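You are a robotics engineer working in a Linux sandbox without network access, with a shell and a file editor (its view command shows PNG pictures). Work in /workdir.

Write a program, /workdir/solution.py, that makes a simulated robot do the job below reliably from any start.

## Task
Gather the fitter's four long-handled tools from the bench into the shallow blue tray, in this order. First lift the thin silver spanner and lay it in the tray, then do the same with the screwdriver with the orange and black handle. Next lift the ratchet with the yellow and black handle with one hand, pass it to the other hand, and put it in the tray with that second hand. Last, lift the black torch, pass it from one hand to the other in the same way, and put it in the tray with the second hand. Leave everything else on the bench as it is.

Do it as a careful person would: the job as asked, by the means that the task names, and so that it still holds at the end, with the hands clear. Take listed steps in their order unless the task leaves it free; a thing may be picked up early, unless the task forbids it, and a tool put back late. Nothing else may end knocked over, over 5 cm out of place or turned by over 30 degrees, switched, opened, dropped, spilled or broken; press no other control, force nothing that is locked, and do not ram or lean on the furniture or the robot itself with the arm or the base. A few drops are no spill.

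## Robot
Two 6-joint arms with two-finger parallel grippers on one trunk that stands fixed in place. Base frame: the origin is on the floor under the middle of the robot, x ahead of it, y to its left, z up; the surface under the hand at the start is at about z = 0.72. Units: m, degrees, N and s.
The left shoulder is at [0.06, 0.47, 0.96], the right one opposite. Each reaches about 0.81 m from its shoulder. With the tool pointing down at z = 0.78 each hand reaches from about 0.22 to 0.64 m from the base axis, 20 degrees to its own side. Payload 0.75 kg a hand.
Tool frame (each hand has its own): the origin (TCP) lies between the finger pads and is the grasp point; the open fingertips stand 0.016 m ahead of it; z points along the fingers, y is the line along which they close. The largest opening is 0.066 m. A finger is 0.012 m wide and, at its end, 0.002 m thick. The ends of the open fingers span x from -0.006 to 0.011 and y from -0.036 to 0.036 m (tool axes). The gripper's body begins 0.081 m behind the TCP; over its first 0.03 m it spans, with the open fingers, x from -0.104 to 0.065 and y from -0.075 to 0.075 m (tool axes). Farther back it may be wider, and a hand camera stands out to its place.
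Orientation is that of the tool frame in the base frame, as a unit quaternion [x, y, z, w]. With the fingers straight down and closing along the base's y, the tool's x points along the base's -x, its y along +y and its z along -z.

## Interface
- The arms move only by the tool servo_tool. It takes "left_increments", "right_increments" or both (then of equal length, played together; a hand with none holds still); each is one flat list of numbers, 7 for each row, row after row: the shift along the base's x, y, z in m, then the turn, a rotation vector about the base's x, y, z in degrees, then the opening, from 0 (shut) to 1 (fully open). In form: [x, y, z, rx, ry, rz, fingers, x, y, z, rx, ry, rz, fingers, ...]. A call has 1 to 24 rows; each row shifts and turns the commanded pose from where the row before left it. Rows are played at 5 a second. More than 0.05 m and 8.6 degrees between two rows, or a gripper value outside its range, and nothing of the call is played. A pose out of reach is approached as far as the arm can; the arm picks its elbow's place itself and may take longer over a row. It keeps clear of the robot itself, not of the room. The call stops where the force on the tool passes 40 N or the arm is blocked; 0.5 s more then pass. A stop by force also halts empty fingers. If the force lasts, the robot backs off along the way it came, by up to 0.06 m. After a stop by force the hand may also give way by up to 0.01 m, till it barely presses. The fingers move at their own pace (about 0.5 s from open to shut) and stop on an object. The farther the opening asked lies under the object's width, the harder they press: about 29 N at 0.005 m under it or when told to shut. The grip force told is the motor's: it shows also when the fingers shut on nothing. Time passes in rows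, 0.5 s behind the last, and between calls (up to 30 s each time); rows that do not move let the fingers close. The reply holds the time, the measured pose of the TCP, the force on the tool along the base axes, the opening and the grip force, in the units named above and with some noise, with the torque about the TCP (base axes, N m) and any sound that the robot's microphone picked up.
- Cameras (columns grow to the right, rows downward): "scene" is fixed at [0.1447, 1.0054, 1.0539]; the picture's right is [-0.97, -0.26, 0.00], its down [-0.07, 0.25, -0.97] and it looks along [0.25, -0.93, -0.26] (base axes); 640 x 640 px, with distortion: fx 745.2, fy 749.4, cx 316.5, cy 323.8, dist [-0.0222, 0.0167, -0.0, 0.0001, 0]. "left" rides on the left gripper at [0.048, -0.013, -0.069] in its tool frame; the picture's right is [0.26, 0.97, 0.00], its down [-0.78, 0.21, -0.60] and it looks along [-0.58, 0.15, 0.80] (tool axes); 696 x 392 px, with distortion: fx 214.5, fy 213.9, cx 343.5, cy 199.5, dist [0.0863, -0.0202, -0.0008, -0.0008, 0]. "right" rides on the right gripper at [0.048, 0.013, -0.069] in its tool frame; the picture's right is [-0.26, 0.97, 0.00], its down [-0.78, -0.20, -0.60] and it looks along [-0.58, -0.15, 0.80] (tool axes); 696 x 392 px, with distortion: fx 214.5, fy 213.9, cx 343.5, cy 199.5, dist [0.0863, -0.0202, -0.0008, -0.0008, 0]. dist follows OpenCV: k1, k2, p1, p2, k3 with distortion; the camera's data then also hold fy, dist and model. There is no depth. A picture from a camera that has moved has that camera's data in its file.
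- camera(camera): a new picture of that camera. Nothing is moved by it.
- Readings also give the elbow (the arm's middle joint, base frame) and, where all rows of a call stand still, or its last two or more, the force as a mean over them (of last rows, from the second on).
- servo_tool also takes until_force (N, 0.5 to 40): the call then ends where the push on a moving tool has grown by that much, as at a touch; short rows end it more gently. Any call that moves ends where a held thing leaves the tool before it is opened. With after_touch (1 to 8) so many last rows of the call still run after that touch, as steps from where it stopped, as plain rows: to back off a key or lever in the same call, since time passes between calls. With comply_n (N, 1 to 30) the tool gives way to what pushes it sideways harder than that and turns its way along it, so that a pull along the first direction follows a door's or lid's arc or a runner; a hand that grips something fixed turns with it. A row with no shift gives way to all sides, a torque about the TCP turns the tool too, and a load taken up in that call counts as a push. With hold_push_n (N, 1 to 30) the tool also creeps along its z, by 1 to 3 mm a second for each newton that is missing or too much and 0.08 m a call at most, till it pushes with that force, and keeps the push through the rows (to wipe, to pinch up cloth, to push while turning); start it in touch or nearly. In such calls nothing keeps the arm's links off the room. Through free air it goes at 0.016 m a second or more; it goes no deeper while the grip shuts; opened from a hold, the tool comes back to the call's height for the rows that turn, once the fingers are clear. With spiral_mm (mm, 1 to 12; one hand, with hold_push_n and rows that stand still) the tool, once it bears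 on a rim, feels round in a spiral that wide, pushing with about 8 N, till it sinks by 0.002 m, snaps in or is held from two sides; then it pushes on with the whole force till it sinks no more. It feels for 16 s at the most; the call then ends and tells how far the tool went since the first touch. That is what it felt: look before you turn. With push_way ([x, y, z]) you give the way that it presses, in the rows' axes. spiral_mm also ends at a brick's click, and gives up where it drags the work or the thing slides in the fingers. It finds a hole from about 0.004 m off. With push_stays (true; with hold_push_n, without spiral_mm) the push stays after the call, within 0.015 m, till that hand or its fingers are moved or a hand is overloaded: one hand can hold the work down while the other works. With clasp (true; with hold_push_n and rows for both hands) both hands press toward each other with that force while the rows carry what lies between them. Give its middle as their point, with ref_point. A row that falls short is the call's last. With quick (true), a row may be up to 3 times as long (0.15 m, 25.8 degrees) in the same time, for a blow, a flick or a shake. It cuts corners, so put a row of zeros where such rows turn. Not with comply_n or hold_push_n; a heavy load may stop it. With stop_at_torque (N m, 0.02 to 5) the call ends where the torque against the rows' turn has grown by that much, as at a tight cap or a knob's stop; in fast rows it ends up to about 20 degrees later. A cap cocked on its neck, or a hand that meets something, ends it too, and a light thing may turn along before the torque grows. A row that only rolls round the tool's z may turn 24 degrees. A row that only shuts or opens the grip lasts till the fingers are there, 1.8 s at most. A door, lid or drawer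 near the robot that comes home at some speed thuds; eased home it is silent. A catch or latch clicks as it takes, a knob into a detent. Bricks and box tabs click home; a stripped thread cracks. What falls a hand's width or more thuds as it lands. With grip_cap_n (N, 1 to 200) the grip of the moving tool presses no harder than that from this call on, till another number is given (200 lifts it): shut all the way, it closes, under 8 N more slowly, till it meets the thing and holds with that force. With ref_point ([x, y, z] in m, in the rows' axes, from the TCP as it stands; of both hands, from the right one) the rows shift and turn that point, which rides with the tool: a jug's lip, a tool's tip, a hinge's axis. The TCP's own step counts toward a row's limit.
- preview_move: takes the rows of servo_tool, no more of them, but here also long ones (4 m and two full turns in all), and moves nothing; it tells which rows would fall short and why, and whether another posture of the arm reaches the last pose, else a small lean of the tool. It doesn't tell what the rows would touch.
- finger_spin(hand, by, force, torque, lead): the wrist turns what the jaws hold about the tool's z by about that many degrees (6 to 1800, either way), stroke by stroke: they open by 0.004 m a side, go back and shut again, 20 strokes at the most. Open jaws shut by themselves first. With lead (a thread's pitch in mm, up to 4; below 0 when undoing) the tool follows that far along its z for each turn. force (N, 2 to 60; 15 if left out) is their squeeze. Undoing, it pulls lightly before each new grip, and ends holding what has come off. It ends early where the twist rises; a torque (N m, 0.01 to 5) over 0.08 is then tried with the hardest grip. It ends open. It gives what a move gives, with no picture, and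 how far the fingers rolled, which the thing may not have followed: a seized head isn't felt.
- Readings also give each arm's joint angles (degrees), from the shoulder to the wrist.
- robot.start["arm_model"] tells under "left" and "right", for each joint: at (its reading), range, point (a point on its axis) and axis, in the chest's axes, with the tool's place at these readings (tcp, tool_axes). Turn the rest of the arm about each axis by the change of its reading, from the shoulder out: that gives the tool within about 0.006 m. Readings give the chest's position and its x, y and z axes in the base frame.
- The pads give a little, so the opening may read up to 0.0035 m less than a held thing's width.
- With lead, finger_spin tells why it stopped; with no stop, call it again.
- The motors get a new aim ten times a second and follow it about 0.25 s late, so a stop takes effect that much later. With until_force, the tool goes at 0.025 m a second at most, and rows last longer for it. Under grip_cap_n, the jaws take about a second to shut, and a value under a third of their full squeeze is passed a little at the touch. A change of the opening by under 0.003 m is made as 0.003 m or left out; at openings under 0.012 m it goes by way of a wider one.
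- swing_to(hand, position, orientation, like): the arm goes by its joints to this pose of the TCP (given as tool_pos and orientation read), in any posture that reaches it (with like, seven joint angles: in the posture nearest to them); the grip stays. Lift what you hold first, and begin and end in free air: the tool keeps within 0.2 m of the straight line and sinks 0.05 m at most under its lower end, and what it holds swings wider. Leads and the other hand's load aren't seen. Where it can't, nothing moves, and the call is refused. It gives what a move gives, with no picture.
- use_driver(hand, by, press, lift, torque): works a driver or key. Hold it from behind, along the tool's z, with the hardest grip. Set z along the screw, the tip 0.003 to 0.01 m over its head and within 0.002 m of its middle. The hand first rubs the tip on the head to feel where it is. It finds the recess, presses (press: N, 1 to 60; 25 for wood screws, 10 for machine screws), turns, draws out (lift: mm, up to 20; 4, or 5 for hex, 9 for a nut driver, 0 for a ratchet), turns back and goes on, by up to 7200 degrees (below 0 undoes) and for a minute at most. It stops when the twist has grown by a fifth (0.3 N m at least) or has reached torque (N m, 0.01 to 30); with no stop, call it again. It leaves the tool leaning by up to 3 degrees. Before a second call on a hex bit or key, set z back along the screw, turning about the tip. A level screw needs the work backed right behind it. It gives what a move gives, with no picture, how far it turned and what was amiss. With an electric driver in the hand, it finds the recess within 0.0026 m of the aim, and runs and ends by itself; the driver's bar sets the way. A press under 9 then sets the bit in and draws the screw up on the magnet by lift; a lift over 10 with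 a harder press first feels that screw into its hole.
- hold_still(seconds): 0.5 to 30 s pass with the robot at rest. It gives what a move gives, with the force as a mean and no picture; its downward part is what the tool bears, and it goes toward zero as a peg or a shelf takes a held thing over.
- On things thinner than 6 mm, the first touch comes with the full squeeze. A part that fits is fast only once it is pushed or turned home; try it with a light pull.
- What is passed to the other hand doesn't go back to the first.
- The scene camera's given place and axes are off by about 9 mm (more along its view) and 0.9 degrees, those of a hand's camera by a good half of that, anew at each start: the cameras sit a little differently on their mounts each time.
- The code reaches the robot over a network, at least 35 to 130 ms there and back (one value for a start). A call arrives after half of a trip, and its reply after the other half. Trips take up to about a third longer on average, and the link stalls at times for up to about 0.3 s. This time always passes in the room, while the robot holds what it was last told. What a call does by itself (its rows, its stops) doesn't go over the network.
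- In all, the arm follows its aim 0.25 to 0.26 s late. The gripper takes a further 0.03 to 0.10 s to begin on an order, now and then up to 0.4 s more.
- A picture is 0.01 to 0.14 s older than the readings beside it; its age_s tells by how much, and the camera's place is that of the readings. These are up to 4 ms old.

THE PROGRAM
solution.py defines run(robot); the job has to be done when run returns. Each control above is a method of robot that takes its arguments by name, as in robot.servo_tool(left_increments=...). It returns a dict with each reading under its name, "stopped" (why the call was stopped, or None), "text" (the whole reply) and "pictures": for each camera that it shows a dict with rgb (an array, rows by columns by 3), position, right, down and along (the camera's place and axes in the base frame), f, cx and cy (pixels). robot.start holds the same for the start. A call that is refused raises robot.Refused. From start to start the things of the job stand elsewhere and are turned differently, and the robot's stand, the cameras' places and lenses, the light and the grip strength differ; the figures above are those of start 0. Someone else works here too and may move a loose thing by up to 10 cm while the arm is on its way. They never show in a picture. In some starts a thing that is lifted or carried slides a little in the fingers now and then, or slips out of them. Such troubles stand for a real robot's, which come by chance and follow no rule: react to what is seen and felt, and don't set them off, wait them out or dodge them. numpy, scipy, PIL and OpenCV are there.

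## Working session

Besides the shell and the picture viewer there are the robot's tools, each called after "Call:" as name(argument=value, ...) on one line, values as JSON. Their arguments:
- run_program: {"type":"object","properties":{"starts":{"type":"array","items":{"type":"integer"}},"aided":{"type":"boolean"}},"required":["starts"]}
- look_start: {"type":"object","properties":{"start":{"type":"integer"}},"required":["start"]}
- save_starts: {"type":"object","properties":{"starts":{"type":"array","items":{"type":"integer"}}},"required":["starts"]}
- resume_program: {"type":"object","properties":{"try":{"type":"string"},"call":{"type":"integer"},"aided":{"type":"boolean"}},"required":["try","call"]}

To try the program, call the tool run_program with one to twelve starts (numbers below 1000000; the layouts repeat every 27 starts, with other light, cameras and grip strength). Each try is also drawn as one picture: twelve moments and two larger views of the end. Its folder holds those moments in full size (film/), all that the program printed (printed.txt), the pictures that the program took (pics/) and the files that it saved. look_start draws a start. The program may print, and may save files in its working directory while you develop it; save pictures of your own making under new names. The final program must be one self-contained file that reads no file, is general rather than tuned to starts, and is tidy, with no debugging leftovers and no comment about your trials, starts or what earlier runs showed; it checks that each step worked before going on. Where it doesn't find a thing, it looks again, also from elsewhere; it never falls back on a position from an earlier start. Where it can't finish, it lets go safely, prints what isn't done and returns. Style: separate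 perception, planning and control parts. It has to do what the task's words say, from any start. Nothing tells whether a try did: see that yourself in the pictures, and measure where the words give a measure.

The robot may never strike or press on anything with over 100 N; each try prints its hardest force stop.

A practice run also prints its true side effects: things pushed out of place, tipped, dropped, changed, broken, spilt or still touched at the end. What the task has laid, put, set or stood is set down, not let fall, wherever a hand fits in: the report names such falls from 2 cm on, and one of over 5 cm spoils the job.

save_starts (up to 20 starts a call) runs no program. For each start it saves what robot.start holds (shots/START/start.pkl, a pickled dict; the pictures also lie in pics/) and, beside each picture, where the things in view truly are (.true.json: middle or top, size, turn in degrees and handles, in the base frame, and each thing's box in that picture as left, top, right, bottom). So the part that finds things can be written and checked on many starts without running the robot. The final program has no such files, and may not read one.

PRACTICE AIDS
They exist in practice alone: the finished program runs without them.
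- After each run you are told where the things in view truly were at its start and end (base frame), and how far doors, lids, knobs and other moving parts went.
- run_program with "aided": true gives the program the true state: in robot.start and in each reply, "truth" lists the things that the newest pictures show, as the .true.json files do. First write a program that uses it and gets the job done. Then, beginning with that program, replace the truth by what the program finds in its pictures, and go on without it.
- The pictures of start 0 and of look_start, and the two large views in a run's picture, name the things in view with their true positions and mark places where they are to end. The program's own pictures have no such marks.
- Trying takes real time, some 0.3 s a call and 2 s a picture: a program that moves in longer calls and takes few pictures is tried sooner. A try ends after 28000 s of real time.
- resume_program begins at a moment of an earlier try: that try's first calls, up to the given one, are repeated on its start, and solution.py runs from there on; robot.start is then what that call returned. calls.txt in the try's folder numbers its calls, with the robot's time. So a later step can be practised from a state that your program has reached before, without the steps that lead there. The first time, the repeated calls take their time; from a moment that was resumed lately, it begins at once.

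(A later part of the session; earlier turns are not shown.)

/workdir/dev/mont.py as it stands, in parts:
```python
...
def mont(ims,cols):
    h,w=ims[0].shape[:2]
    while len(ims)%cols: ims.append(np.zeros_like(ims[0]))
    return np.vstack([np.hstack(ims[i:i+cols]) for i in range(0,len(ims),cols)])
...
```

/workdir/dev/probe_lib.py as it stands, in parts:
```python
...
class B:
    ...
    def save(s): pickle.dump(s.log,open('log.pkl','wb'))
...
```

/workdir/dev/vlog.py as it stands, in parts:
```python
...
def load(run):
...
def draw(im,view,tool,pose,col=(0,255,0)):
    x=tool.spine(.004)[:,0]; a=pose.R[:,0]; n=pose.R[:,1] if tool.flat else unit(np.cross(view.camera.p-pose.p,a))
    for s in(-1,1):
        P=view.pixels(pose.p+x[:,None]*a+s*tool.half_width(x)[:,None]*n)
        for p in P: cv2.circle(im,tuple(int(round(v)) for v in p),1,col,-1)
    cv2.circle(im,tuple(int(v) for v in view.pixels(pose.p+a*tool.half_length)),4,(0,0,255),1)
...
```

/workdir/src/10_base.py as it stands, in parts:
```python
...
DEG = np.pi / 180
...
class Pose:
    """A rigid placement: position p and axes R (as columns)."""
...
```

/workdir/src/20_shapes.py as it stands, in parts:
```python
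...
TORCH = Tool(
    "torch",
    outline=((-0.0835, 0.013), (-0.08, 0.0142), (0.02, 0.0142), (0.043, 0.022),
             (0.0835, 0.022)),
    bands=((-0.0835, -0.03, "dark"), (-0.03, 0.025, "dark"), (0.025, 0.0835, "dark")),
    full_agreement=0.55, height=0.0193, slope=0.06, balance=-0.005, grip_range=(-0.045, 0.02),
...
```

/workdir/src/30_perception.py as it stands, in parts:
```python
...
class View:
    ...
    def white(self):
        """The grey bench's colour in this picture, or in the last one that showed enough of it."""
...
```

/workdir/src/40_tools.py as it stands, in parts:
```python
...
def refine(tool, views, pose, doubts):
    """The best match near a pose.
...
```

View /tmp/m207.png

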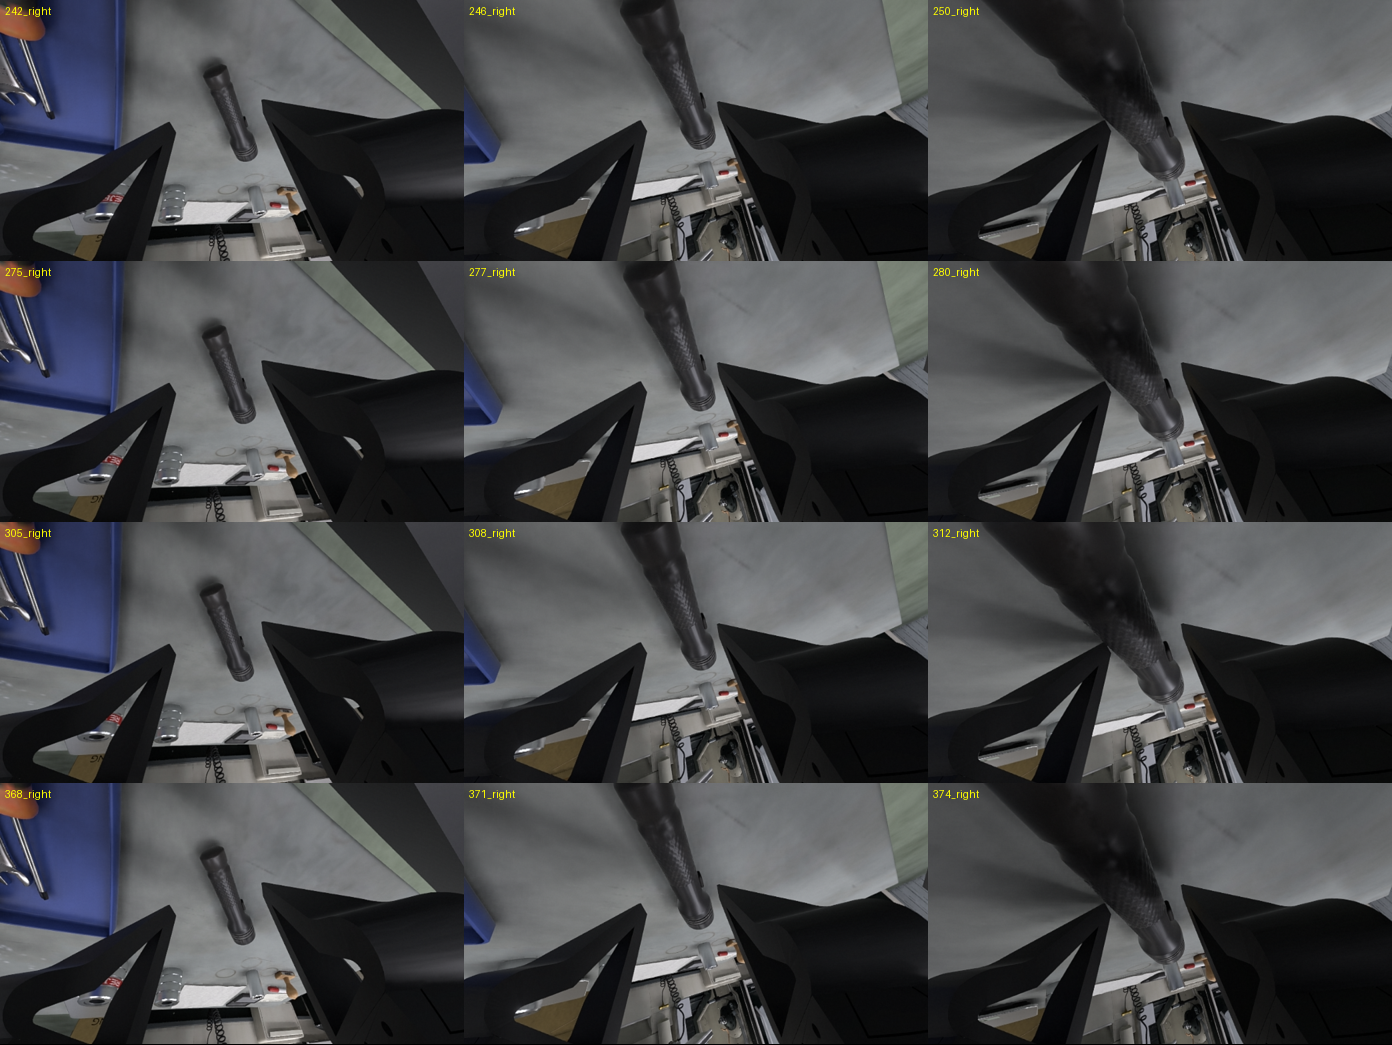

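```bash
cd /workdir && cat dev/spy.py; ls dev; sed -n 1,140p src/30_perception.py
```

```text
import pickle, traceback, time
LOG=[]
def _where(): return [f.name for f in traceback.extract_stack()[:-2] if f.name not in('f','run','<module>','play','_w')][-4:]
class Spy:
    def __init__(s,robot): s.r=robot; s.start=robot.start; s.Refused=robot.Refused; s.job=None
    def __getattr__(s,n):
        def f(**kw):
            r=getattr(s.r,n)(**kw); j=s.job
            if n!='camera': LOG.append(dict(tag='call',name=n,kw=kw,reading={k:x for k,x in r.items() if k not in('pictures','truth')},where=_where()))
            else:
                h=kw['camera']; p=dict(r['pictures'][h]); p['rgb']=cv2.imencode('.png',p['rgb'])[1]; w=_where()
                LOG.append(dict(tag=w[-2],where=w,hand=h,pic=p,reading={k:x for k,x in j.arms.reading.items() if k not in('pictures','truth')},truth=r.get('truth'),tool=getattr(j,'cur',''),
                    load=j.load and (j.load.hand,j.load.in_hand.p,j.load.in_hand.R),places={t.name:(q.p,q.R) for t,q in j.places.items()},laid=[t.name for t in j.laid],tray=j.tray and (j.tray.p,j.tray.R)))
            return r
        return f
NOTES=[]
def note(*a): NOTES.append((len(LOG),' '.join(str(x) for x in a)))
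def _fmt(s): return 'None' if s is None else f"{s.agreement:.2f}/{s.seen:.2f} at {s.pose.p.round(3)} {s.pose.yaw/DEG:.0f}"
def _wrap(owner,name,show):
    g=globals(); fn=g[name] if owner is None else getattr(owner,name)
    def _w(*a,**k):
        t=time.process_time(); r=fn(*a,**k); note(name,show(r,*a),f'[{time.process_time()-t:.1f}s]'); return r
    if owner is None: g[name]=_w
    else: setattr(owner,name,_w)
_wrap(None,'search_tool',lambda r,t,v,*a:f"{t.name} {len(v)} {_fmt(r)}")
_wrap(None,'fit_offered',lambda r,t,v,p,x:f"{t.name} {_fmt(r)}"+(f" d {(p.local(r.pose.apply([x,0,0]))*1000-[x*1000,0,0]).round()} swing {((r.pose.yaw-p.yaw)/DEG+180)%360-180:.0f} x {x:.3f}" if r else ''))
_wrap(None,'find_swing',lambda r,t,*a:f'{t.name} {r and round(r/DEG)}')
_wrap(None,'still_there',lambda r,t,v,p:f"{t.name} {r} {_fmt(refine(t,[v],p,(0.001,0.0015,0.7*DEG)))}")
_wrap(None,'calibrate',lambda r,*a:f"{r[1]} {r[0].p.round(3)} {r[0].yaw/DEG:.1f}")
_wrap(None,'find_posts',lambda r,*a:len(r))
_wrap(None,"fit_tray",lambda r,v,t:(r and f"{(t.local(r.p)*1000).round()} {(r.yaw-t.yaw)/DEG:.1f}",len(v)))
_wrap(None,'plan_pass',lambda r,*a:f"{r[0].p} {r[0].yaw/DEG:.0f} cost {r[1]:.1f}")
_wrap(Arms,'close_in',lambda r,s,h,t:f"{h} short {r*1000:.1f} off {(t.local(s.pose(h).p)*1000).round()}")
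_wrap(Arms,'set_opening',lambda r,s,h,o:f"{h} {o:.3f} -> {r}")
_wrap(Job,'plan_grasp',lambda r,s,t,h,l:f"{t.name} {h}>{l} cost {r.cost:.1f} open {r.opening:.3f} tilt {np.arccos(min(1,-r.pose.R[2,2]))/DEG:.0f}")
_wrap(Job,'plan_laying',lambda r,s,h,t,g:f"{t.name} {h} cost {r.cost:.1f} at {(s.tray.local(r.place.p)*1000).round()} tilt {np.arccos(min(1,-r.pose.R[2,2]))/DEG:.0f}")
_wrap(None,'lies_in',lambda r,tr,t,p:f"{t.name} {r} {(tr.local(p.p)*1000).round()} {((p.yaw-tr.yaw)/DEG+90)%180-90:.0f}")
_fetch=Job.fetch
def _f(s,t): s.cur=t.name; note('====',t.name); _fetch(s,t)
Job.fetch=_f
_print=print
def _say(*a): note('>>>>',*a); _print(*[str(x)[:150] for x in a])
def run(robot):
    globals()['print']=_say
    spy=Spy(robot); j=spy.job=Job(spy)
    try: j.run()
    finally: pickle.dump(dict(log=LOG,notes=NOTES,start={k:v for k,v in robot.start.items()},models={h:(m.offsets,m.mount.p,m.mount.R) for h,m in j.arms.models.items()},tray=(j.tray.p,j.tray.R),posts=j.posts),open('log.pkl','wb'))
a.png
aided1.py
b.png
c_new.txt
c_old.txt
calls.py
camerr.py
clear.py
common.py
ed.py
errmodel.py
exp_body.py
exp_droop.py
exp_held.py
fingerfit.py
first.png
geo.py
inject.py
inject2.py
inject3.py
kin.py
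logs.py
m2.py
m_hand.png
m_scene0.png
m_scene1.png
m_scene2.png
mont.py
notes.py
o1.txt
o2.txt
probe.py
probe_lib.py
reach.py
runs.txt
s_new.txt
s_old.txt
servo.pkl
servo.py
servofit.py
servofit2.py
show.py
solution_v1.py
solution_v2.py
spy.py
summ.py
swing.py
t71.py
tbench.py
tbump.py
tby.py
tcal.py
tcal2.py
tcal3.py
tcarve.py
tclose.py
tdrift.py
tdrop.py
tedge.py
texp.py
tfalse.py
tfeat.py
tforce.py
tfs.py
tglob.py
thand.py
theld.py
theld2.py
theld3.py
theld4.py
theld5.py
tinsp.py
tlay24.py
tlook.py
tmask.py
tmem.py
tmos.py
tmoved.py
tnear.py
tpack.py
tpost.py
trect.py
trefresh.py
tring.py
truepose.py
ts2.out
tsearch.py
tsearch2.py
tshow.py
tshows.py
tslip.py
tspot.py
tstill.py
tstill2.py
tswing.py
tswing2.py
ttray.py
ttruth.py
twarm.py
twidth.py
tz.py
vlog.py
# ======================================================================================
# Perception
# ======================================================================================

class ArmModel:
    """How one arm and its camera truly stand, given what their readings say."""

    def __init__(self, hand, start):
        self.hand = hand
        told = start["arm_model"][hand]
        chest = Pose(start["chest position"], np.transpose(start["chest axes"]))
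        tcp = chest @ Pose(told["tcp"], np.transpose(told["tool_axes"]))
        self.told_mount = tcp.inv() @ camera_pose(start["pictures"][hand])
        self.mount = self.shifted_mount = self.told_mount
        self.lens = Lens.of(start["pictures"][hand])
        self.offsets = np.zeros(6)
        self.white = np.full(3, 128, np.float32)

    def true_pose(self, joints, told):
        return forward(self.hand, joints + self.offsets) @ forward(self.hand, joints).inv() @ told

    def told_pose(self, true):
        joints = inverse(self.hand, true)
        return forward(self.hand, joints - self.offsets) @ forward(self.hand, joints).inv() @ true


def camera_pose(picture):
    u, _, v = np.linalg.svd(np.transpose([picture["right"], picture["down"], picture["along"]]))
    return Pose(picture["position"], u @ v)


@dataclass(frozen=True)
class Lens:
    focal: tuple
    centre: tuple
    distortion: tuple
    size: tuple

    @classmethod
    def of(cls, picture):
        return cls((picture["f"], picture.get("fy", picture["f"])), (picture["cx"], picture["cy"]),
                   tuple(picture.get("dist", np.zeros(5))), picture["rgb"].shape[1::-1])

    def project(self, points):
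        """Pixels of points given in the camera's frame; far off the picture if out of view."""
        flat = points[..., :2] / np.maximum(points[..., 2:], 1e-4)
        x, y = flat[..., 0], flat[..., 1]
        r2 = np.minimum(x * x + y * y, 3.2)
        k1, k2, p1, p2, k3 = self.distortion
        radial = 1 + r2 * (k1 + r2 * (k2 + r2 * k3))
        flat = np.clip(flat, -4, 4)
        x, y = flat[..., 0], flat[..., 1]
        bent = np.stack([x * radial + 2 * p1 * x * y + p2 * (r2 + 2 * x * x),
                         y * radial + 2 * p2 * x * y + p1 * (r2 + 2 * y * y)], -1)
        return np.where(points[..., 2:] > 1e-3, bent * self.focal + self.centre, -1000.0)

    def rays(self, pixels):
        (fx, fy), (cx, cy) = self.focal, self.centre
        flat = cv2.undistortPointsIter(
            np.array(pixels, float).reshape(-1, 1, 2),
            np.array([[fx, 0, cx], [0, fy, cy], [0, 0, 1]]), np.array(self.distortion),
            None, None, (cv2.TERM_CRITERIA_COUNT, 12, 0)).reshape(np.shape(pixels))
        return np.concatenate([flat, np.ones_like(flat[..., :1])], -1)

    @cached_property
    def all_rays(self):
        pixels = lattice(np.arange(self.size[1]), np.arange(self.size[0]))[..., ::-1]
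        return self.rays(pixels).astype(np.float32)


def sample(image, pixels, outside=np.nan):
    """Bilinear values of an image at an array of pixels."""
    flat = pixels.reshape(-1, 2).astype(np.float32)
    padded = np.pad(flat, ((0, -len(flat) % 1024), (0, 0))).reshape(-1, 1024, 2)
    values = cv2.remap(image, padded, None, cv2.INTER_LINEAR, borderValue=float(outside))
    return values.ravel()[:len(flat)].reshape(pixels.shape[:-1])


def blur(image, sigma):
    return cv2.GaussianBlur(image, (0, 0), sigma)


def grow(mask, radius):
    disc = cv2.getStructuringElement(cv2.MORPH_ELLIPSE, (2 * radius + 1,) * 2)
    return cv2.dilate(mask.astype(np.uint8), disc) > 0


def in_zone(points, zone):
    (x0, x1), (y0, y1) = zone
    x, y = points[..., 0], points[..., 1]
    return (x > x0) & (x < x1) & (y > y0) & (y < y1)


class View:
    """One picture of a hand's camera, with where it was taken from."""

    def __init__(self, picture, model, joints, opening):
        self.rgb = picture["rgb"]
        self.model, self.lens, self.joints, self.opening = model, model.lens, joints, opening
        self.told_hand = camera_pose(picture) @ model.told_mount.inv()
        self.covered = np.zeros(self.rgb.shape[:2], bool)

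    @property
    def hand(self):
        return self.model.true_pose(self.joints, self.told_hand)

    @property
    def camera(self):
        return self.hand @ self.model.mount

    def pixels(self, points):
        return self.lens.project(self.camera.local(points))

    def level_points(self, rays, height):
        """Where rays (in the camera's frame) meet the level plane at this height."""
        camera = self.camera
        rays = rays @ camera.R.T.astype(np.float32)
        return camera.p + rays * ((height - camera.p[2]) / np.minimum(rays[..., 2:], -1e-3))

    def ground(self, height):
        return self.level_points(self.lens.all_rays, height)

    def without(self, balls):
        """This view with balls (such as the parts of a known thing) blanked out."""
        rays = unit(self.lens.all_rays[::2, ::2])
        mask = np.zeros(rays.shape[:2], bool)
        for centre, radius in zip(self.camera.local(balls[:, :3]), balls[:, 3]):
            distance = np.linalg.norm(centre)
            limit = np.sqrt(max(1 - (radius / distance)**2, 0))
            mask |= rays @ (centre / distance).astype(np.float32) > limit
        view = copy.copy(self)
        view.covered = self.covered | (cv2.resize(mask.astype(np.uint8), self.lens.size) > 0)
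        return view

    @cached_property
    def fingers(self):
        mount = self.model.mount
        rays = self.lens.all_rays[::2, ::2] @ mount.R.T.astype(np.float32)
        mask = np.zeros(rays.shape[:2], bool)
        for side in (-1, 1):
```

```bash
cd /workdir && sed -n 140,215p src/30_perception.py; cat dev/tstill2.py; cat dev/logs.py; cat dev/vlog.py | head -40
```

```text
        for side in (-1, 1):
            normals, offsets = finger_planes(self.opening, side, margin=0.001)
            rate = rays @ normals.T.astype(np.float32)
            reach = (offsets - normals @ mount.p) / np.where(rate == 0, 1e-9, rate)
            enter = np.where(rate < 0, reach, 0).max(-1)
            mask |= enter < np.where(rate >= 0, reach, np.inf).min(-1)
        return grow(cv2.resize(mask.astype(np.uint8), self.lens.size), 2)

    @property
    def stand(self):
        """Where the picture shows the robot's own stand."""
        return np.any([self.ground(height)[..., 0] < STAND_FRONT for height in STAND_HEIGHTS], 0)

    @cached_property
    def white(self):
        """The grey bench's colour in this picture, or in the last one that showed enough of it."""
        smooth = blur(self.rgb.astype(np.float32), 0.8)
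        pixels = smooth[in_zone(self.ground(BENCH), MID_ZONE) & ~self.fingers]
        pixels = pixels[np.ptp(pixels, axis=1) < 0.25 * pixels.max(1)]
        if len(pixels) > 4000:
            lit = pixels[:, 1] >= 0.55 * np.percentile(pixels[:, 1], 85)
            self.model.white = np.median(pixels[lit], axis=0)
        return self.model.white

    def colour(self):
        """The picture scaled so that the bench is about (1, 1, 1)."""
        return blur(self.rgb.astype(np.float32), 0.8) / self.white + 0.02

    @cached_property
    def looks(self):
        """For each kind of surface, how much each pixel looks like it (0 to 255)."""
        red, green, blue = cv2.split(self.colour())
        bright = np.maximum(np.maximum(red, green), blue)
        warm = ramp((red - blue) / (red + blue + 0.15), 0.1, 0.32)
        hue = (red - green) / np.maximum(red - blue, 0.05)
        tray = (ramp((blue - green) / (blue + green + 0.1), 0.07, 0.17)
                * ramp((green - red) / np.maximum(blue - green, 0.02), 1.0, 0.65))
        log = np.log(bright + 0.1)
        edges = blur(cv2.magnitude(cv2.Sobel(log, -1, 1, 0), cv2.Sobel(log, -1, 0, 1)) / 8, 1.0)
        grain = np.percentile(edges[~self.fingers], 30)
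        edges = np.maximum(edges - 1.5 * grain, 0)
        edges = edges / (edges + np.float32(0.02))
        dark = ramp(log, 0.2, -1.1) * (1 - warm) * (1 - tray)
        floor = ramp(blur((2 * green - red - blue) / (red + green + blue), 2), 0.025, 0.06)
        looks = {
            "warm": warm, "blue": tray, "dark": dark, "steel": edges * (1 - warm) * (1 - tray),
            "yellow": warm * ramp(hue, 0.5, 0.35), "orange": warm * ramp(hue, 0.42, 0.58),
            "vivid": ramp((red - blue) / (red + blue + 0.15), 0.3, 0.45) * ramp(red, 0.7, 1.0),
            "bench": np.maximum((1 - floor) * ramp(dark, 0.7, 0.4), tray),
            "bare": np.maximum(ramp(np.abs(red - blue), 0.2, 0.12) * ramp(edges, 0.5, 0.4)
                               * ramp(np.abs(np.log(bright)), 0.6, 0.4), tray),
            "busy": np.max([ramp(edges, 0.2, 0.7), ramp(dark, 0.4, 0.7), warm, floor / 2], 0)}
        return {kind: np.rint(255 * values).astype(np.uint8) for kind, values in looks.items()}

    def unmasked(self, kind):
        return self.looks[kind] / np.float32(255)

    @lru_cache(maxsize=32)
    def look(self, kind):
        """One of the looks, with NaN where the fingers or a known thing are in the way."""
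        return np.where(self.fingers | self.covered, np.float32("nan"), self.unmasked(kind))

    @lru_cache(maxsize=4)
    def log_colour(self):
        return cv2.split(np.log(self.colour() + 0.1))


# ---- Searching the bench from above -----------------------------------------------------

def mosaic(views, kind, points):
    """A look at these points, averaged over the views (nearer ones count more)."""
    total, weight = np.zeros(points.shape[:-1]), np.zeros(points.shape[:-1])
    for view in views:
        values = sample(view.look(kind), view.pixels(points))
        nearness = np.isfinite(values) / ((points - view.camera.p)**2).sum(-1)**2
        total += np.nan_to_num(values) * nearness
import pickle,glob,numpy as np
np.set_printoptions(linewidth=200,precision=2,suppress=True)
O=sum((pickle.load(open(f,'rb')) for f in glob.glob('/tmp/still_*.pkl')),[])
for t in('spanner','screwdriver','ratchet','torch'):
  for n in(1,2):
    A=[o for o in O if o[2]==t and o[3]==n and o[4]<.004]
    print(t,n,len(A),'agree',np.sort([o[6] for o in A])[[0,1,2,3,len(A)//4,len(A)//2,-1]],'seen',np.sort([o[7] for o in A])[:4],'open',np.sort([o[5] for o in A])[:3]*1000)
    for d in(-.06,-.04,-.02,.02,.04,.06): print('     ',d,'agree med/max',np.percentile([o[8][d][0] for o in A],[50,90,100]),'minus own',np.percentile([o[8][d][0]-o[6] for o in A],[50,90,100])) if t=='spanner' or abs(d)==.04 else 0
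print([(o[0][9:],o[2][:3],o[3],float(o[4]),round(float(o[6]),2),round(float(o[7]),2)) for o in O if o[4]>=.004])
import sys,pickle; sys.path.insert(0,'/workdir')
import numpy as np,cv2,glob
from mont import mont
np.set_printoptions(linewidth=200,suppress=True,precision=3)
def rawlog(run):
    D=pickle.load(open(glob.glob(f'/workdir/runs/{run}*/log.pkl')[0] if '_' not in run else f'/workdir/runs/{run}/log.pkl','rb'))
    for e in D['log']:
        if 'pic' in e: e['pic']['rgb']=cv2.imdecode(e['pic']['rgb'],1)
    return D
def sheet(run,sel,cols=3,out='/workdir/dev/a.png',scale=.75):
    L=rawlog(run)['log']; ims=[]
    for i,e in enumerate(L):
        if 'pic' in e and sel(i,e):
            im=cv2.resize(e['pic']['rgb'][...,::-1],None,fx=scale,fy=scale,interpolation=cv2.INTER_AREA); cv2.putText(im,f"{i} {e['tag']} {e['hand']} {e.get('tool','')}",(5,im.shape[0]-8),0,.6,(0,255,255),2); ims.append(im)
    cv2.imwrite(out,mont(ims,cols))
if __name__=='__main__': sheet(sys.argv[1],eval('lambda i,e:'+sys.argv[2]),*(int(a) for a in sys.argv[3:4]))
from logs import *
from solution import *
import time
NAMES={'spanner':'spanner','screwdriver':'cross screwdriver','ratchet':'ratchet','torch':'torch'}
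BY={t.name:t for t in TOOLS}
def load(run):
    D=rawlog(run); st=D['start']; M={h:ArmModel(h,st) for h in HANDS}
    for h in HANDS: M[h].offsets=D['models'][h][0]; M[h].mount=Pose(*D['models'][h][1:])
    for k,e in enumerate(D['log']): e['k']=k
    E=[dict(k=-1,tag='survey',hand=h,pic=st['pictures'][h],reading=st,truth=st.get('truth',[])) for h in HANDS]+[e for e in D['log'] if 'pic' in e]
    T={}
    for i,e in enumerate(E):
        h=e['hand']; e['i']=i-2; e['view']=View(e['pic'],M[h],joints_of(h,e['reading']),e['reading'][h+'_opening'])
        T={**T,**{t['name']:t for t in e['truth'] or [] if 'centre' in t}}; e['T']=T
    for e in E[:2]: e["view"].white
    return D,M,E,Pose(*D['tray'])
def tpose(tool,T):
    t=T[NAMES[tool.name]]; return tool.lying(*t['centre'][:2],t['yaw']*DEG)
def draw(im,view,tool,pose,col=(0,255,0)):
    x=tool.spine(.004)[:,0]; a=pose.R[:,0]; n=pose.R[:,1] if tool.flat else unit(np.cross(view.camera.p-pose.p,a))
    for s in(-1,1):
        P=view.pixels(pose.p+x[:,None]*a+s*tool.half_width(x)[:,None]*n)
        for p in P: cv2.circle(im,tuple(int(round(v)) for v in p),1,col,-1)
    cv2.circle(im,tuple(int(v) for v in view.pixels(pose.p+a*tool.half_length)),4,(0,0,255),1)
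def err(p,t): d=t.local(p.p)*1000; return f"({d[0]:.0f},{d[1]:.0f},{((p.yaw-t.yaw)/DEG+180)%360-180:.0f})"
```

```bash
cd /workdir && for r in $(ls runs | cut -d_ -f1 | sort -u | tail -28); do python3 - $r <<'P'
import sys,glob,pickle,os
for d in sorted(glob.glob(f'/workdir/runs/{sys.argv[1]}_*')):
    f=d+'/log.pkl'
    if not os.path.exists(f): continue
    try: L=pickle.load(open(f,'rb'))
    except Exception as e: continue
    out=[n.split(' at ')[0].replace('still_there torch ','') for i,n in L.get('notes',[]) if n.startswith('still_there torch')]
    if out: print(os.path.basename(d),out)
P
done
```

```text
013_start14 ['True 0.58/0.87', 'True 0.61/0.82']
013_start18 ['True 0.53/0.86', 'True 0.50/0.81']
013_start26 ['True 0.57/0.83', 'True 0.61/0.79']
013_start3 ['True 0.55/0.78', 'True 0.63/0.72']
013_start7 ['True 0.46/0.77', 'True 0.38/0.73']
014_start28 ['True 0.63/0.83', 'True 0.63/0.78']
014_start29 ['True 0.53/0.89', 'True 0.44/0.83', 'True 0.54/0.90', 'True 0.49/0.84', 'False 0.18/0.88']
014_start31 ['True 0.53/0.90', 'True 0.45/0.85']
014_start32 ['True 0.54/0.75', 'True 0.50/0.70']
014_start33 ['True 0.52/0.93', 'True 0.48/0.88']
014_start35 ['True 0.55/0.88', 'True 0.53/0.85']
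014_start51 ['True 0.57/0.85', 'True 0.52/0.80', 'True 0.28/0.86', 'True 0.30/0.81', 'False 0.25/0.85', 'False 0.26/0.85', 'False 0.26/0.85', 'True 0.31/0.85', 'False 0.25/0.79', 'True 0.28/0.85', 'False 0.23/0.82', 'False 0.26/0.85']
015_start37 ['True 0.53/0.92', 'True 0.50/0.88']
015_start38 ['True 0.54/0.88', 'True 0.44/0.84']
015_start56 ['False -0.08/0.86', 'True 0.56/0.87', 'True 0.51/0.81']
015_start59 ['True 0.52/0.78', 'True 0.52/0.75']
015_start60 ['True 0.58/0.85', 'True 0.59/0.79']
015_start78 ['True 0.57/0.85', 'True 0.51/0.80']
016_start12 ['True 0.56/0.87', 'True 0.57/0.82', 'True 0.54/0.79', 'True 0.60/0.65']
016_start13 ['True 0.55/0.90', 'True 0.47/0.86']
016_start15 ['True 0.54/0.92', 'True 0.43/0.87']
016_start16 ['True 0.55/0.77', 'True 0.59/0.72']
016_start17 ['True 0.53/0.80', 'True 0.47/0.76']
016_start9 ['True 0.59/0.99', 'True 0.46/0.90']
017_start19 ['True 0.55/0.86', 'True 0.53/0.81']
017_start20 ['True 0.64/0.77', 'True 0.65/0.70']
017_start21 ['True 0.60/0.78', 'True 0.56/0.75']
017_start22 ['True 0.59/0.90', 'True 0.56/0.85']
017_start23 ['True 0.60/0.77', 'True 0.56/0.72']
017_start25 ['True 0.52/0.70', 'True 0.58/0.67']
018_start105 ['False -0.06/0.88', 'True 0.53/0.89', 'True 0.44/0.82']
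018_start47 ['True 0.62/0.81', 'True 0.63/0.77']
018_start49 ['True 0.59/0.85', 'True 0.59/0.82']
018_start62 ['True 0.57/0.87', 'True 0.53/0.83']
019_start42 ['True 0.57/0.83', 'True 0.55/0.79']
019_start52 ['True 0.57/0.75', 'True 0.56/0.71']
019_start54 ['True 0.64/0.88', 'True 0.61/0.85']
019_start57 ['True 0.60/0.77', 'True 0.60/0.73']
019_start58 ['True 0.55/0.93', 'True 0.43/0.87']
019_start64 ['True 0.56/0.82', 'True 0.51/0.79']
020_start55 ['True 0.64/0.75', 'True 0.66/0.72']
020_start61 ['True 0.42/0.77', 'True 0.34/0.71', 'True 0.71/0.68', 'True 0.69/0.53', 'True 0.48/0.46', 'True 0.37/0.51']
020_start63 ['True 0.57/0.88', 'True 0.49/0.85']
020_start65 ['True 0.54/0.87', 'True 0.50/0.82']
020_start66 ['True 0.56/0.89', 'True 0.48/0.85']
020_start67 ['True 0.57/0.89', 'True 0.47/0.87', 'True 0.61/0.62', 'True 0.53/0.60', 'True 0.39/0.62', 'False 0.40/0.34', 'True 0.64/0.62', 'True 0.48/0.49']
021_start68 ['True 0.58/0.88', 'True 0.55/0.85']
021_start69 ['True 0.55/0.88', 'True 0.52/0.84']
021_start70 ['True 0.55/0.88', 'True 0.50/0.84']
021_start71 ['False 0.16/0.78', 'False 0.04/0.78', 'False 0.16/0.77', 'False 0.11/0.79', 'False 0.11/0.79', 'False 0.11/0.79', 'False 0.11/0.79', 'False 0.11/0.79']
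021_start72 ['True 0.50/0.89', 'True 0.43/0.85', 'True 0.50/0.90', 'True 0.43/0.84', 'True 0.48/0.88', 'True 0.45/0.85']
021_start73 ['True 0.56/0.90', 'True 0.51/0.87']
022_start106 ['True 0.56/0.80', 'True 0.56/0.77']
022_start116 ['True 0.58/0.86', 'True 0.52/0.83']
022_start124 ['True 0.56/0.89', 'True 0.50/0.85']
022_start128 ['True 0.63/0.79', 'True 0.63/0.70']
022_start132 ['True 0.54/0.88', 'True 0.48/0.83', 'True 0.48/0.83', 'True 0.37/0.81']
022_start71 ['True 0.56/0.78', 'True 0.49/0.76']
023_start109 ['True 0.62/0.77', 'True 0.65/0.72']
023_start110 ['True 0.52/0.92', 'True 0.42/0.88']
023_start111 ['True 0.59/0.79', 'True 0.58/0.75']
023_start112 ['True 0.55/0.85', 'True 0.44/0.79']
023_start159 ['True 0.54/0.92', 'True 0.48/0.87']
023_start186 ['True 0.56/0.90', 'True 0.52/0.87', 'True 0.59/0.92', 'True 0.55/0.87']
024_start108 ['True 0.61/0.88', 'True 0.63/0.86']
024_start113 ['True 0.55/0.79', 'True 0.51/0.78']
024_start114 ['True 0.55/0.89', 'True 0.51/0.85', 'True 0.57/0.89', 'True 0.49/0.85']
024_start115 ['True 0.44/0.75', 'True 0.35/0.71']
024_start117 ['True 0.58/0.89', 'True 0.49/0.84']
024_start118 ['True 0.55/0.87', 'True 0.46/0.80', 'True 0.51/0.86', 'True 0.48/0.82']
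024_start119 ['True 0.53/0.92', 'True 0.50/0.88']
031_start12 ['True 0.59/0.87', 'True 0.55/0.82']
031_start13 ['True 0.56/0.89', 'True 0.49/0.85']
031_start16 ['True 0.55/0.90', 'True 0.51/0.85']
031_start5 ['True 0.54/0.78', 'True 0.51/0.75']
031_start9 ['True 0.59/0.94', 'True 0.47/0.90', 'True 0.57/0.94', 'True 0.50/0.90', 'True 0.57/0.99', 'True 0.50/0.90']
032_start36 ['True 0.55/1.00', 'True 0.44/0.97', 'True 0.60/0.76', 'True 0.56/0.71', 'True 0.45/0.87', 'True 0.39/0.72', 'True 0.42/1.00', 'False 0.15/0.95', 'True 0.57/0.78', 'True 0.54/0.71']
032_start40 ['True 0.54/0.90', 'True 0.53/0.83', 'True 0.61/0.68', 'True 0.56/0.66', 'True 0.53/0.77', 'True 0.49/0.68', 'True 0.41/0.92', 'False 0.21/0.83', 'True 0.56/0.93', 'True 0.56/0.76']
032_start41 ['True 0.57/0.99', 'True 0.56/0.91', 'True 0.60/0.71', 'True 0.67/0.69', 'True 0.58/1.00', 'True 0.55/0.79', 'True 0.59/0.80', 'True 0.60/0.76', 'True 0.50/0.95', 'True 0.46/0.95']
032_start43 ['True 0.56/0.91', 'True 0.55/0.88', 'True 0.57/0.69', 'True 0.53/0.65', 'True 0.52/0.77', 'True 0.43/0.72', 'True 0.55/0.70', 'True 0.54/0.67']
033_start12 ['True 0.60/0.87', 'True 0.57/0.82']
033_start13 ['True 0.56/0.89', 'True 0.49/0.86']
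033_start16 ['True 0.57/0.89', 'True 0.51/0.85']
033_start5 ['True 0.54/0.78', 'True 0.51/0.75']
033_start6 ['True 0.51/0.92', 'True 0.47/0.87']
033_start9 ['True 0.58/0.99', 'True 0.47/0.90']
034_start13 ['True 0.54/0.89', 'True 0.50/0.86']
034_start16 ['True 0.56/0.89', 'True 0.51/0.85']
035_start24 ['True 0.55/0.88', 'True 0.52/0.84']
035_start6 ['True 0.51/0.92', 'True 0.47/0.86']
036_start11 ['True 0.50/0.87', 'True 0.47/0.84']
036_start17 ['True 0.53/0.79', 'True 0.45/0.78', 'True 0.57/0.71', 'True 0.53/0.60', 'True 0.64/0.61', 'True 0.60/0.54']
036_start2 ['True 0.53/0.88', 'True 0.42/0.83']
036_start20 ['True 0.58/0.75', 'True 0.53/0.72']
036_start22 ['False -0.10/0.89', 'True 0.59/0.90', 'True 0.54/0.85', 'True 0.46/0.44', 'True 0.47/0.28']
036_start9 ['True 0.59/0.99', 'True 0.47/0.90']
037_start0 ['True 0.61/0.89', 'True 0.62/0.86', 'True 0.56/0.60', 'True 0.57/0.46']
037_start1 ['True 0.60/0.74', 'True 0.59/0.69']
037_start10 ['True 0.54/0.88', 'True 0.45/0.82']
037_start15 ['True 0.53/0.92', 'True 0.48/0.88']
037_start25 ['True 0.57/0.71', 'True 0.60/0.65']
038_start19 ['True 0.53/0.86', 'True 0.49/0.80']
038_start3 ['True 0.57/0.78', 'True 0.54/0.72']
038_start4 ['True 0.55/0.88', 'True 0.46/0.83']
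038_start7 ['True 0.45/0.78', 'True 0.36/0.74', 'True 0.63/0.62', 'True 0.69/0.58', 'True 0.66/0.70', 'True 0.66/0.59', 'True 0.66/0.50', 'True 0.65/0.45']
038_start8 ['True 0.56/0.90', 'True 0.50/0.86', 'True 0.58/0.62', 'True 0.45/0.62']
```

```bash
cd /workdir/dev && cat tstill.py; grep -n "TORCH = " -A8 ../src/20_shapes.py; grep -n "class Tool" -A62 ../src/20_shapes.py
cat > /tmp/ov.py <<'P'
import sys; sys.path.insert(0,'/workdir/dev')
from vlog import *
ims=[]
for run in sys.argv[1:]:
    D,M,E,tray=load(run)
    C=[e for e in E if e['tag']=='confirm' and e['tool']=='torch'][:2]
    for e in C:
        v=e['view']; v.white; p=Pose(*e['places']['torch'])
        s=refine(TORCH,[v],p,(0.001,0.0015,0.7*DEG))
        im=np.clip(v.rgb[...,::-1]*1.8,0,255).astype(np.uint8).copy(); draw(im,v,TORCH,s.pose)
        cv2.putText(im,f"{run} {s.agreement:.2f} {v.white.round()}",(5,380),0,.6,(0,255,255),2); ims.append(im)
cv2.imwrite('/tmp/ov.png',mont(ims,2))
P
python3 /tmp/ov.py 024_start115 014_start51 038_start7
```

```text
from vlog import *
import warnings; warnings.simplefilter('ignore')
out=[]
for run in sys.argv[1:]:
    D,M,E,tray=load(run); prev={}
    for e in E:
        if e['tag']=='inspect': prev[e['tool']]=e['T'].get(NAMES[e['tool']]); n=0
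        if e['tag']!='confirm': continue
        tool=BY[e['tool']]; P={n:Pose(*v) for n,v in e['places'].items()}; ex=P.pop(tool.name); n+=1
        v=e['view'].without(np.concatenate([tray_shadow(Pose(*e['tray']))]+[padded(BY[n].balls(p),.004) for n,p in P.items() if not(n=='spanner' and n in e['laid'])]))
        a,b=prev[tool.name],e['T'][NAMES[tool.name]]
        if a is None: continue
        moved=np.linalg.norm(np.subtract(a['centre'],b['centre']))
        f=lambda p:refine(tool,[v],p,(0.001,0.0015,0.7*DEG))
        s=f(ex); sh={d:f(ex@Pose([d,0,0])) for d in(-.06,-.04,-.02,.02,.04,.06)}
        out.append((run,e['k'],tool.name,n,round(moved,3),round(v.opening,3),s.agreement,s.seen,{d:(x.agreement,x.seen) for d,x in sh.items()}))
pickle.dump(out,open(f'/tmp/still_{sys.argv[1]}.pkl','wb'))
110:TORCH = Tool(
111-    "torch",
112-    outline=((-0.0835, 0.013), (-0.08, 0.0142), (0.02, 0.0142), (0.043, 0.022),
113-             (0.0835, 0.022)),
114-    bands=((-0.0835, -0.03, "dark"), (-0.03, 0.025, "dark"), (0.025, 0.0835, "dark")),
115-    full_agreement=0.55, height=0.0193, slope=0.06, balance=-0.005, grip_range=(-0.045, 0.02),
116-    pass_grips=(0.012, -0.021), must_pass=True)
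117-TOOLS = (SPANNER, SCREWDRIVER, RATCHET, TORCH)
118-
36:class Tool:
37-    """A long thing.  Its frame: x along it towards the working end, z up when it lies."""
38-    name: str
39-    outline: tuple      # (x, half width) along it
40-    bands: tuple        # (from x, to x, look)
41-    full_agreement: float   # how well a clear picture of it matches the outline and the bands
42-    height: float       # of its axis above what it lies on, at x = 0
43-    slope: float        # of its axis when it lies
44-    balance: float      # x at which one hand alone holds it best
45-    grip_range: tuple   # between these x it can be held
46-    pass_grips: tuple   # x of the giving and of the taking hand; empty if it can't be passed
47-    must_pass: bool = False
48-    flat: bool = False
49-
50-    def half_width(self, x):
51-        return np.interp(x, *zip(*self.outline))
52-
53-    def half_height(self, x):
54-        width = self.half_width(x)
55-        if self.flat:
56-            return np.minimum(width, self.height)
57-        return np.minimum(width, self.height + self.slope * np.asarray(x))
58-
59-    def can_be_held_at(self, x):
60-        return self.grip_range[0] <= x <= self.grip_range[1]
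61-
62-    @property
63-    def half_length(self):
64-        return self.outline[-1][0]
65-
66-    def lying(self, x, y, yaw, support=BENCH):
67-        return Pose([x, y, support + self.height], rot_z(yaw) @ rot_y(-self.slope))
68-
69-    def spine(self, spacing=0.01):
70-        """Points along the axis, in the tool's frame."""
71-        x = np.linspace(-1, 1, int(2 * self.half_length / spacing) + 1) * self.half_length
72-        return np.c_[x, 0 * x, 0 * x]
73-
74-    def ends(self, pose):
75-        return pose.apply(np.outer([-1, 1], [self.half_length, 0, 0]))
76-
77-    def balls(self, pose):
78-        """Its bulk at a pose."""
79-        spine = self.spine()
80-        return np.c_[pose.apply(spine), self.half_height(spine[:, 0])]
81-
82-
83-SPANNER = Tool(
84-    "spanner",
85-    outline=((-0.087, 0.003), (-0.083, 0.009), (-0.076, 0.011), (-0.069, 0.009),
86-             (-0.062, 0.0066), (0.0, 0.006), (0.045, 0.0066), (0.06, 0.008), (0.066, 0.012),
87-             (0.074, 0.0146), (0.082, 0.013), (0.087, 0.008)),
88-    bands=((-0.087, -0.03, "steel"), (-0.03, 0.03, "steel"), (0.03, 0.087, "steel")),
89-    full_agreement=0.5, height=0.004, slope=0.0, balance=0.003, grip_range=(-0.04, 0.04),
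90-    pass_grips=(), flat=True)
91-SCREWDRIVER = Tool(
92-    "screwdriver",
93-    outline=((-0.102, 0.005), (-0.1, 0.01), (-0.096, 0.0145), (-0.088, 0.017), (-0.078, 0.017),
94-             (-0.05, 0.016), (-0.033, 0.0135), (-0.023, 0.0118), (-0.007, 0.0132),
95-             (-0.001, 0.01), (0.001, 0.003), (0.095, 0.003), (0.102, 0.001)),
96-    bands=((-0.102, -0.08, "orange"), (-0.08, -0.023, "dark"), (-0.023, 0.0, "orange"),
97-           (0.001, 0.102, "steel")),
98-    full_agreement=0.62, height=0.012, slope=-0.04, balance=-0.028, grip_range=(-0.085, -0.006),
```

View /tmp/ov.png

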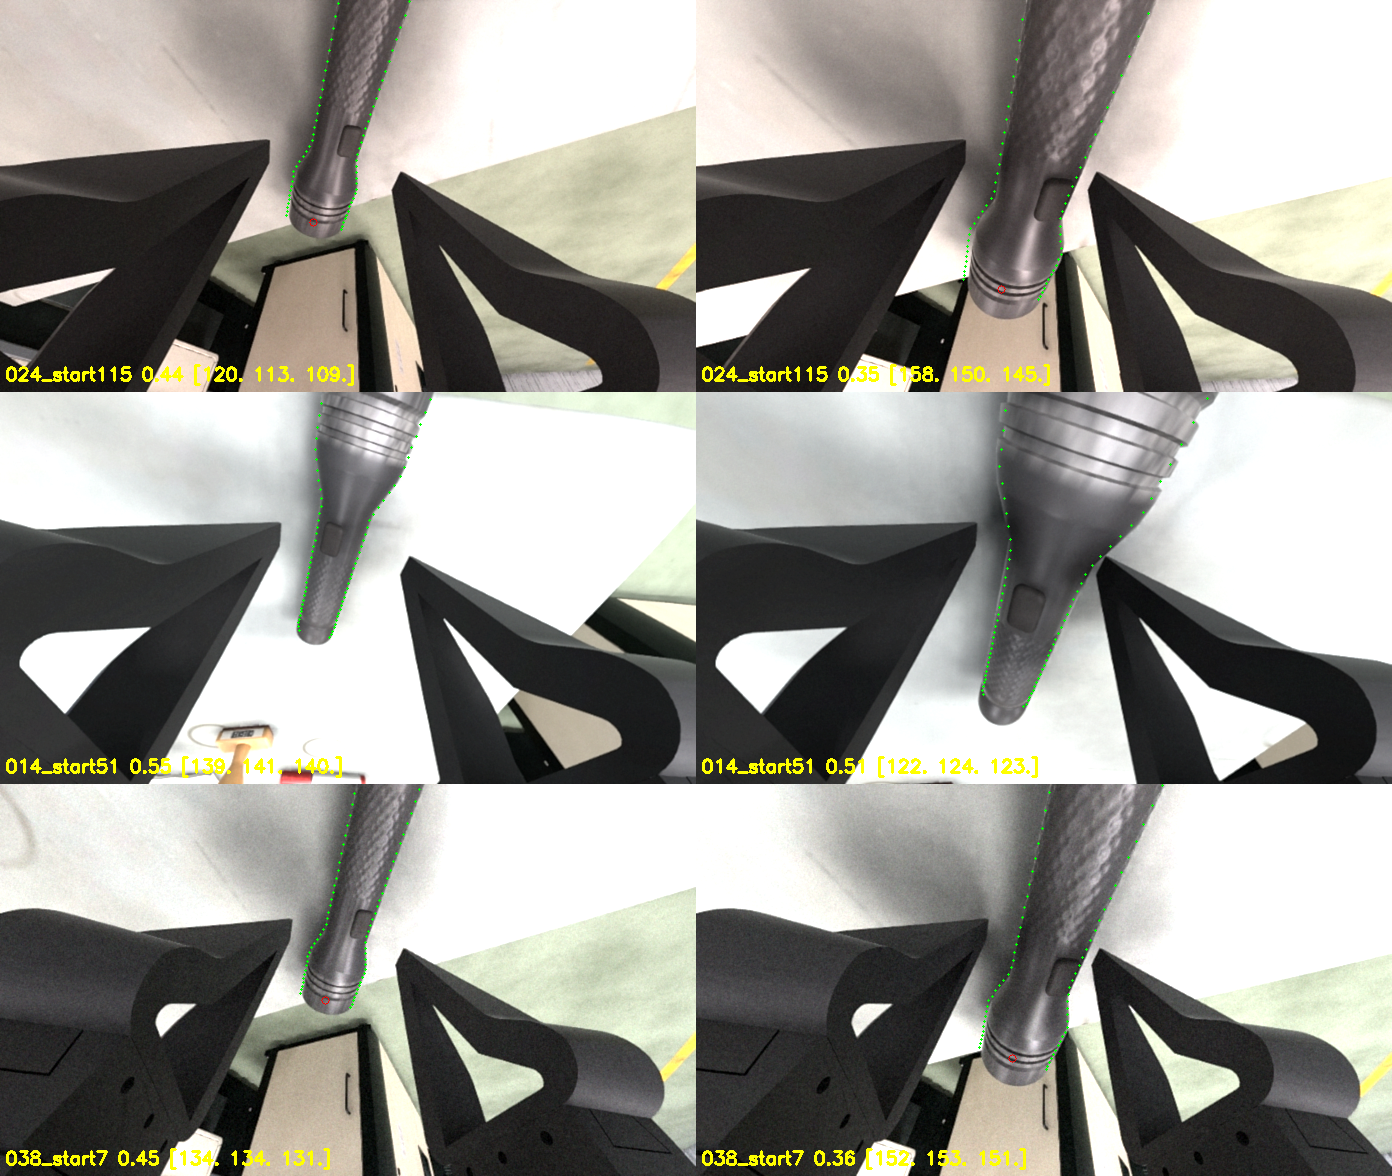

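```bash
cd /workdir && python3 - <<'P'
from PIL import Image, ImageDraw, ImageEnhance
import glob
names=['182_left','191_left','193_left','196_left','203_right','218_right','231_right','233_right','237_right']
W,H=696,392
im=Image.new('RGB',(3*W*2//3,3*H*2//3))
for i,n in enumerate(names):
    try: a=Image.open(f'runs/039_start207/pics/{n}.png').convert('RGB').resize((W*2//3,H*2//3))
    except Exception as e: print(e); continue
    a=ImageEnhance.Brightness(a).enhance(1.5)
    ImageDraw.Draw(a).text((5,5),n,fill='yellow')
    im.paste(a,((i%3)*W*2//3,(i//3)*(H*2//3)))
im.save('/tmp/m207.png')
P
sed -n 150,215p runs/039_start207/calls.txt | cut -c1-150
```

```text
[Errno 2] No such file or directory: 'runs/039_start207/pics/182_left.png'
150 313.1 s servo_tool
151 314.1 s servo_tool
152 315.1 s servo_tool
153 316.9 s servo_tool
154 317.1 s camera
155 321.4 s servo_tool
156 321.5 s camera
157 325.1 s servo_tool
158 325.2 s camera
159 327.6 s servo_tool
160 327.7 s camera
161 329.4 s servo_tool
162 330.7 s servo_tool
163 330.8 s camera
164 332.3 s servo_tool
165 334.6 s servo_tool
166 340.3 s servo_tool
167 343.5 s servo_tool
168 347.1 s servo_tool
169 347.2 s camera
170 353.3 s servo_tool
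171 354.8 s servo_tool
172 356.2 s servo_tool
173 357.4 s servo_tool
174 358.6 s servo_tool
175 360.0 s servo_tool
176 361.4 s servo_tool
177 363.5 s servo_tool
178 368.9 s servo_tool
179 372.3 s servo_tool
180 377.8 s servo_tool
181 379.2 s servo_tool
182 379.3 s camera
183 380.7 s servo_tool
184 381.7 s servo_tool
185 386.2 s servo_tool
186 387.8 s servo_tool
187 389.0 s servo_tool
188 390.2 s servo_tool
189 391.7 s servo_tool
190 392.5 s servo_tool
191 394.8 s servo_tool
192 396.6 s servo_tool
193 399.3 s servo_tool
194 399.4 s camera
195 402.1 s servo_tool
196 402.2 s camera
197 404.0 s servo_tool
198 405.3 s servo_tool
199 406.2 s servo_tool
200 406.3 s camera
201 407.5 s servo_tool
202 409.5 s servo_tool
203 410.9 s servo_tool
204 413.0 s servo_tool
205 413.1 s camera
206 415.8 s servo_tool
207 417.0 s servo_tool
208 417.1 s camera
209 418.6 s servo_tool
210 419.9 s servo_tool
211 420.7 s servo_tool
212 420.8 s camera
213 421.9 s servo_tool
214 423.9 s servo_tool
215 425.3 s servo_tool
```

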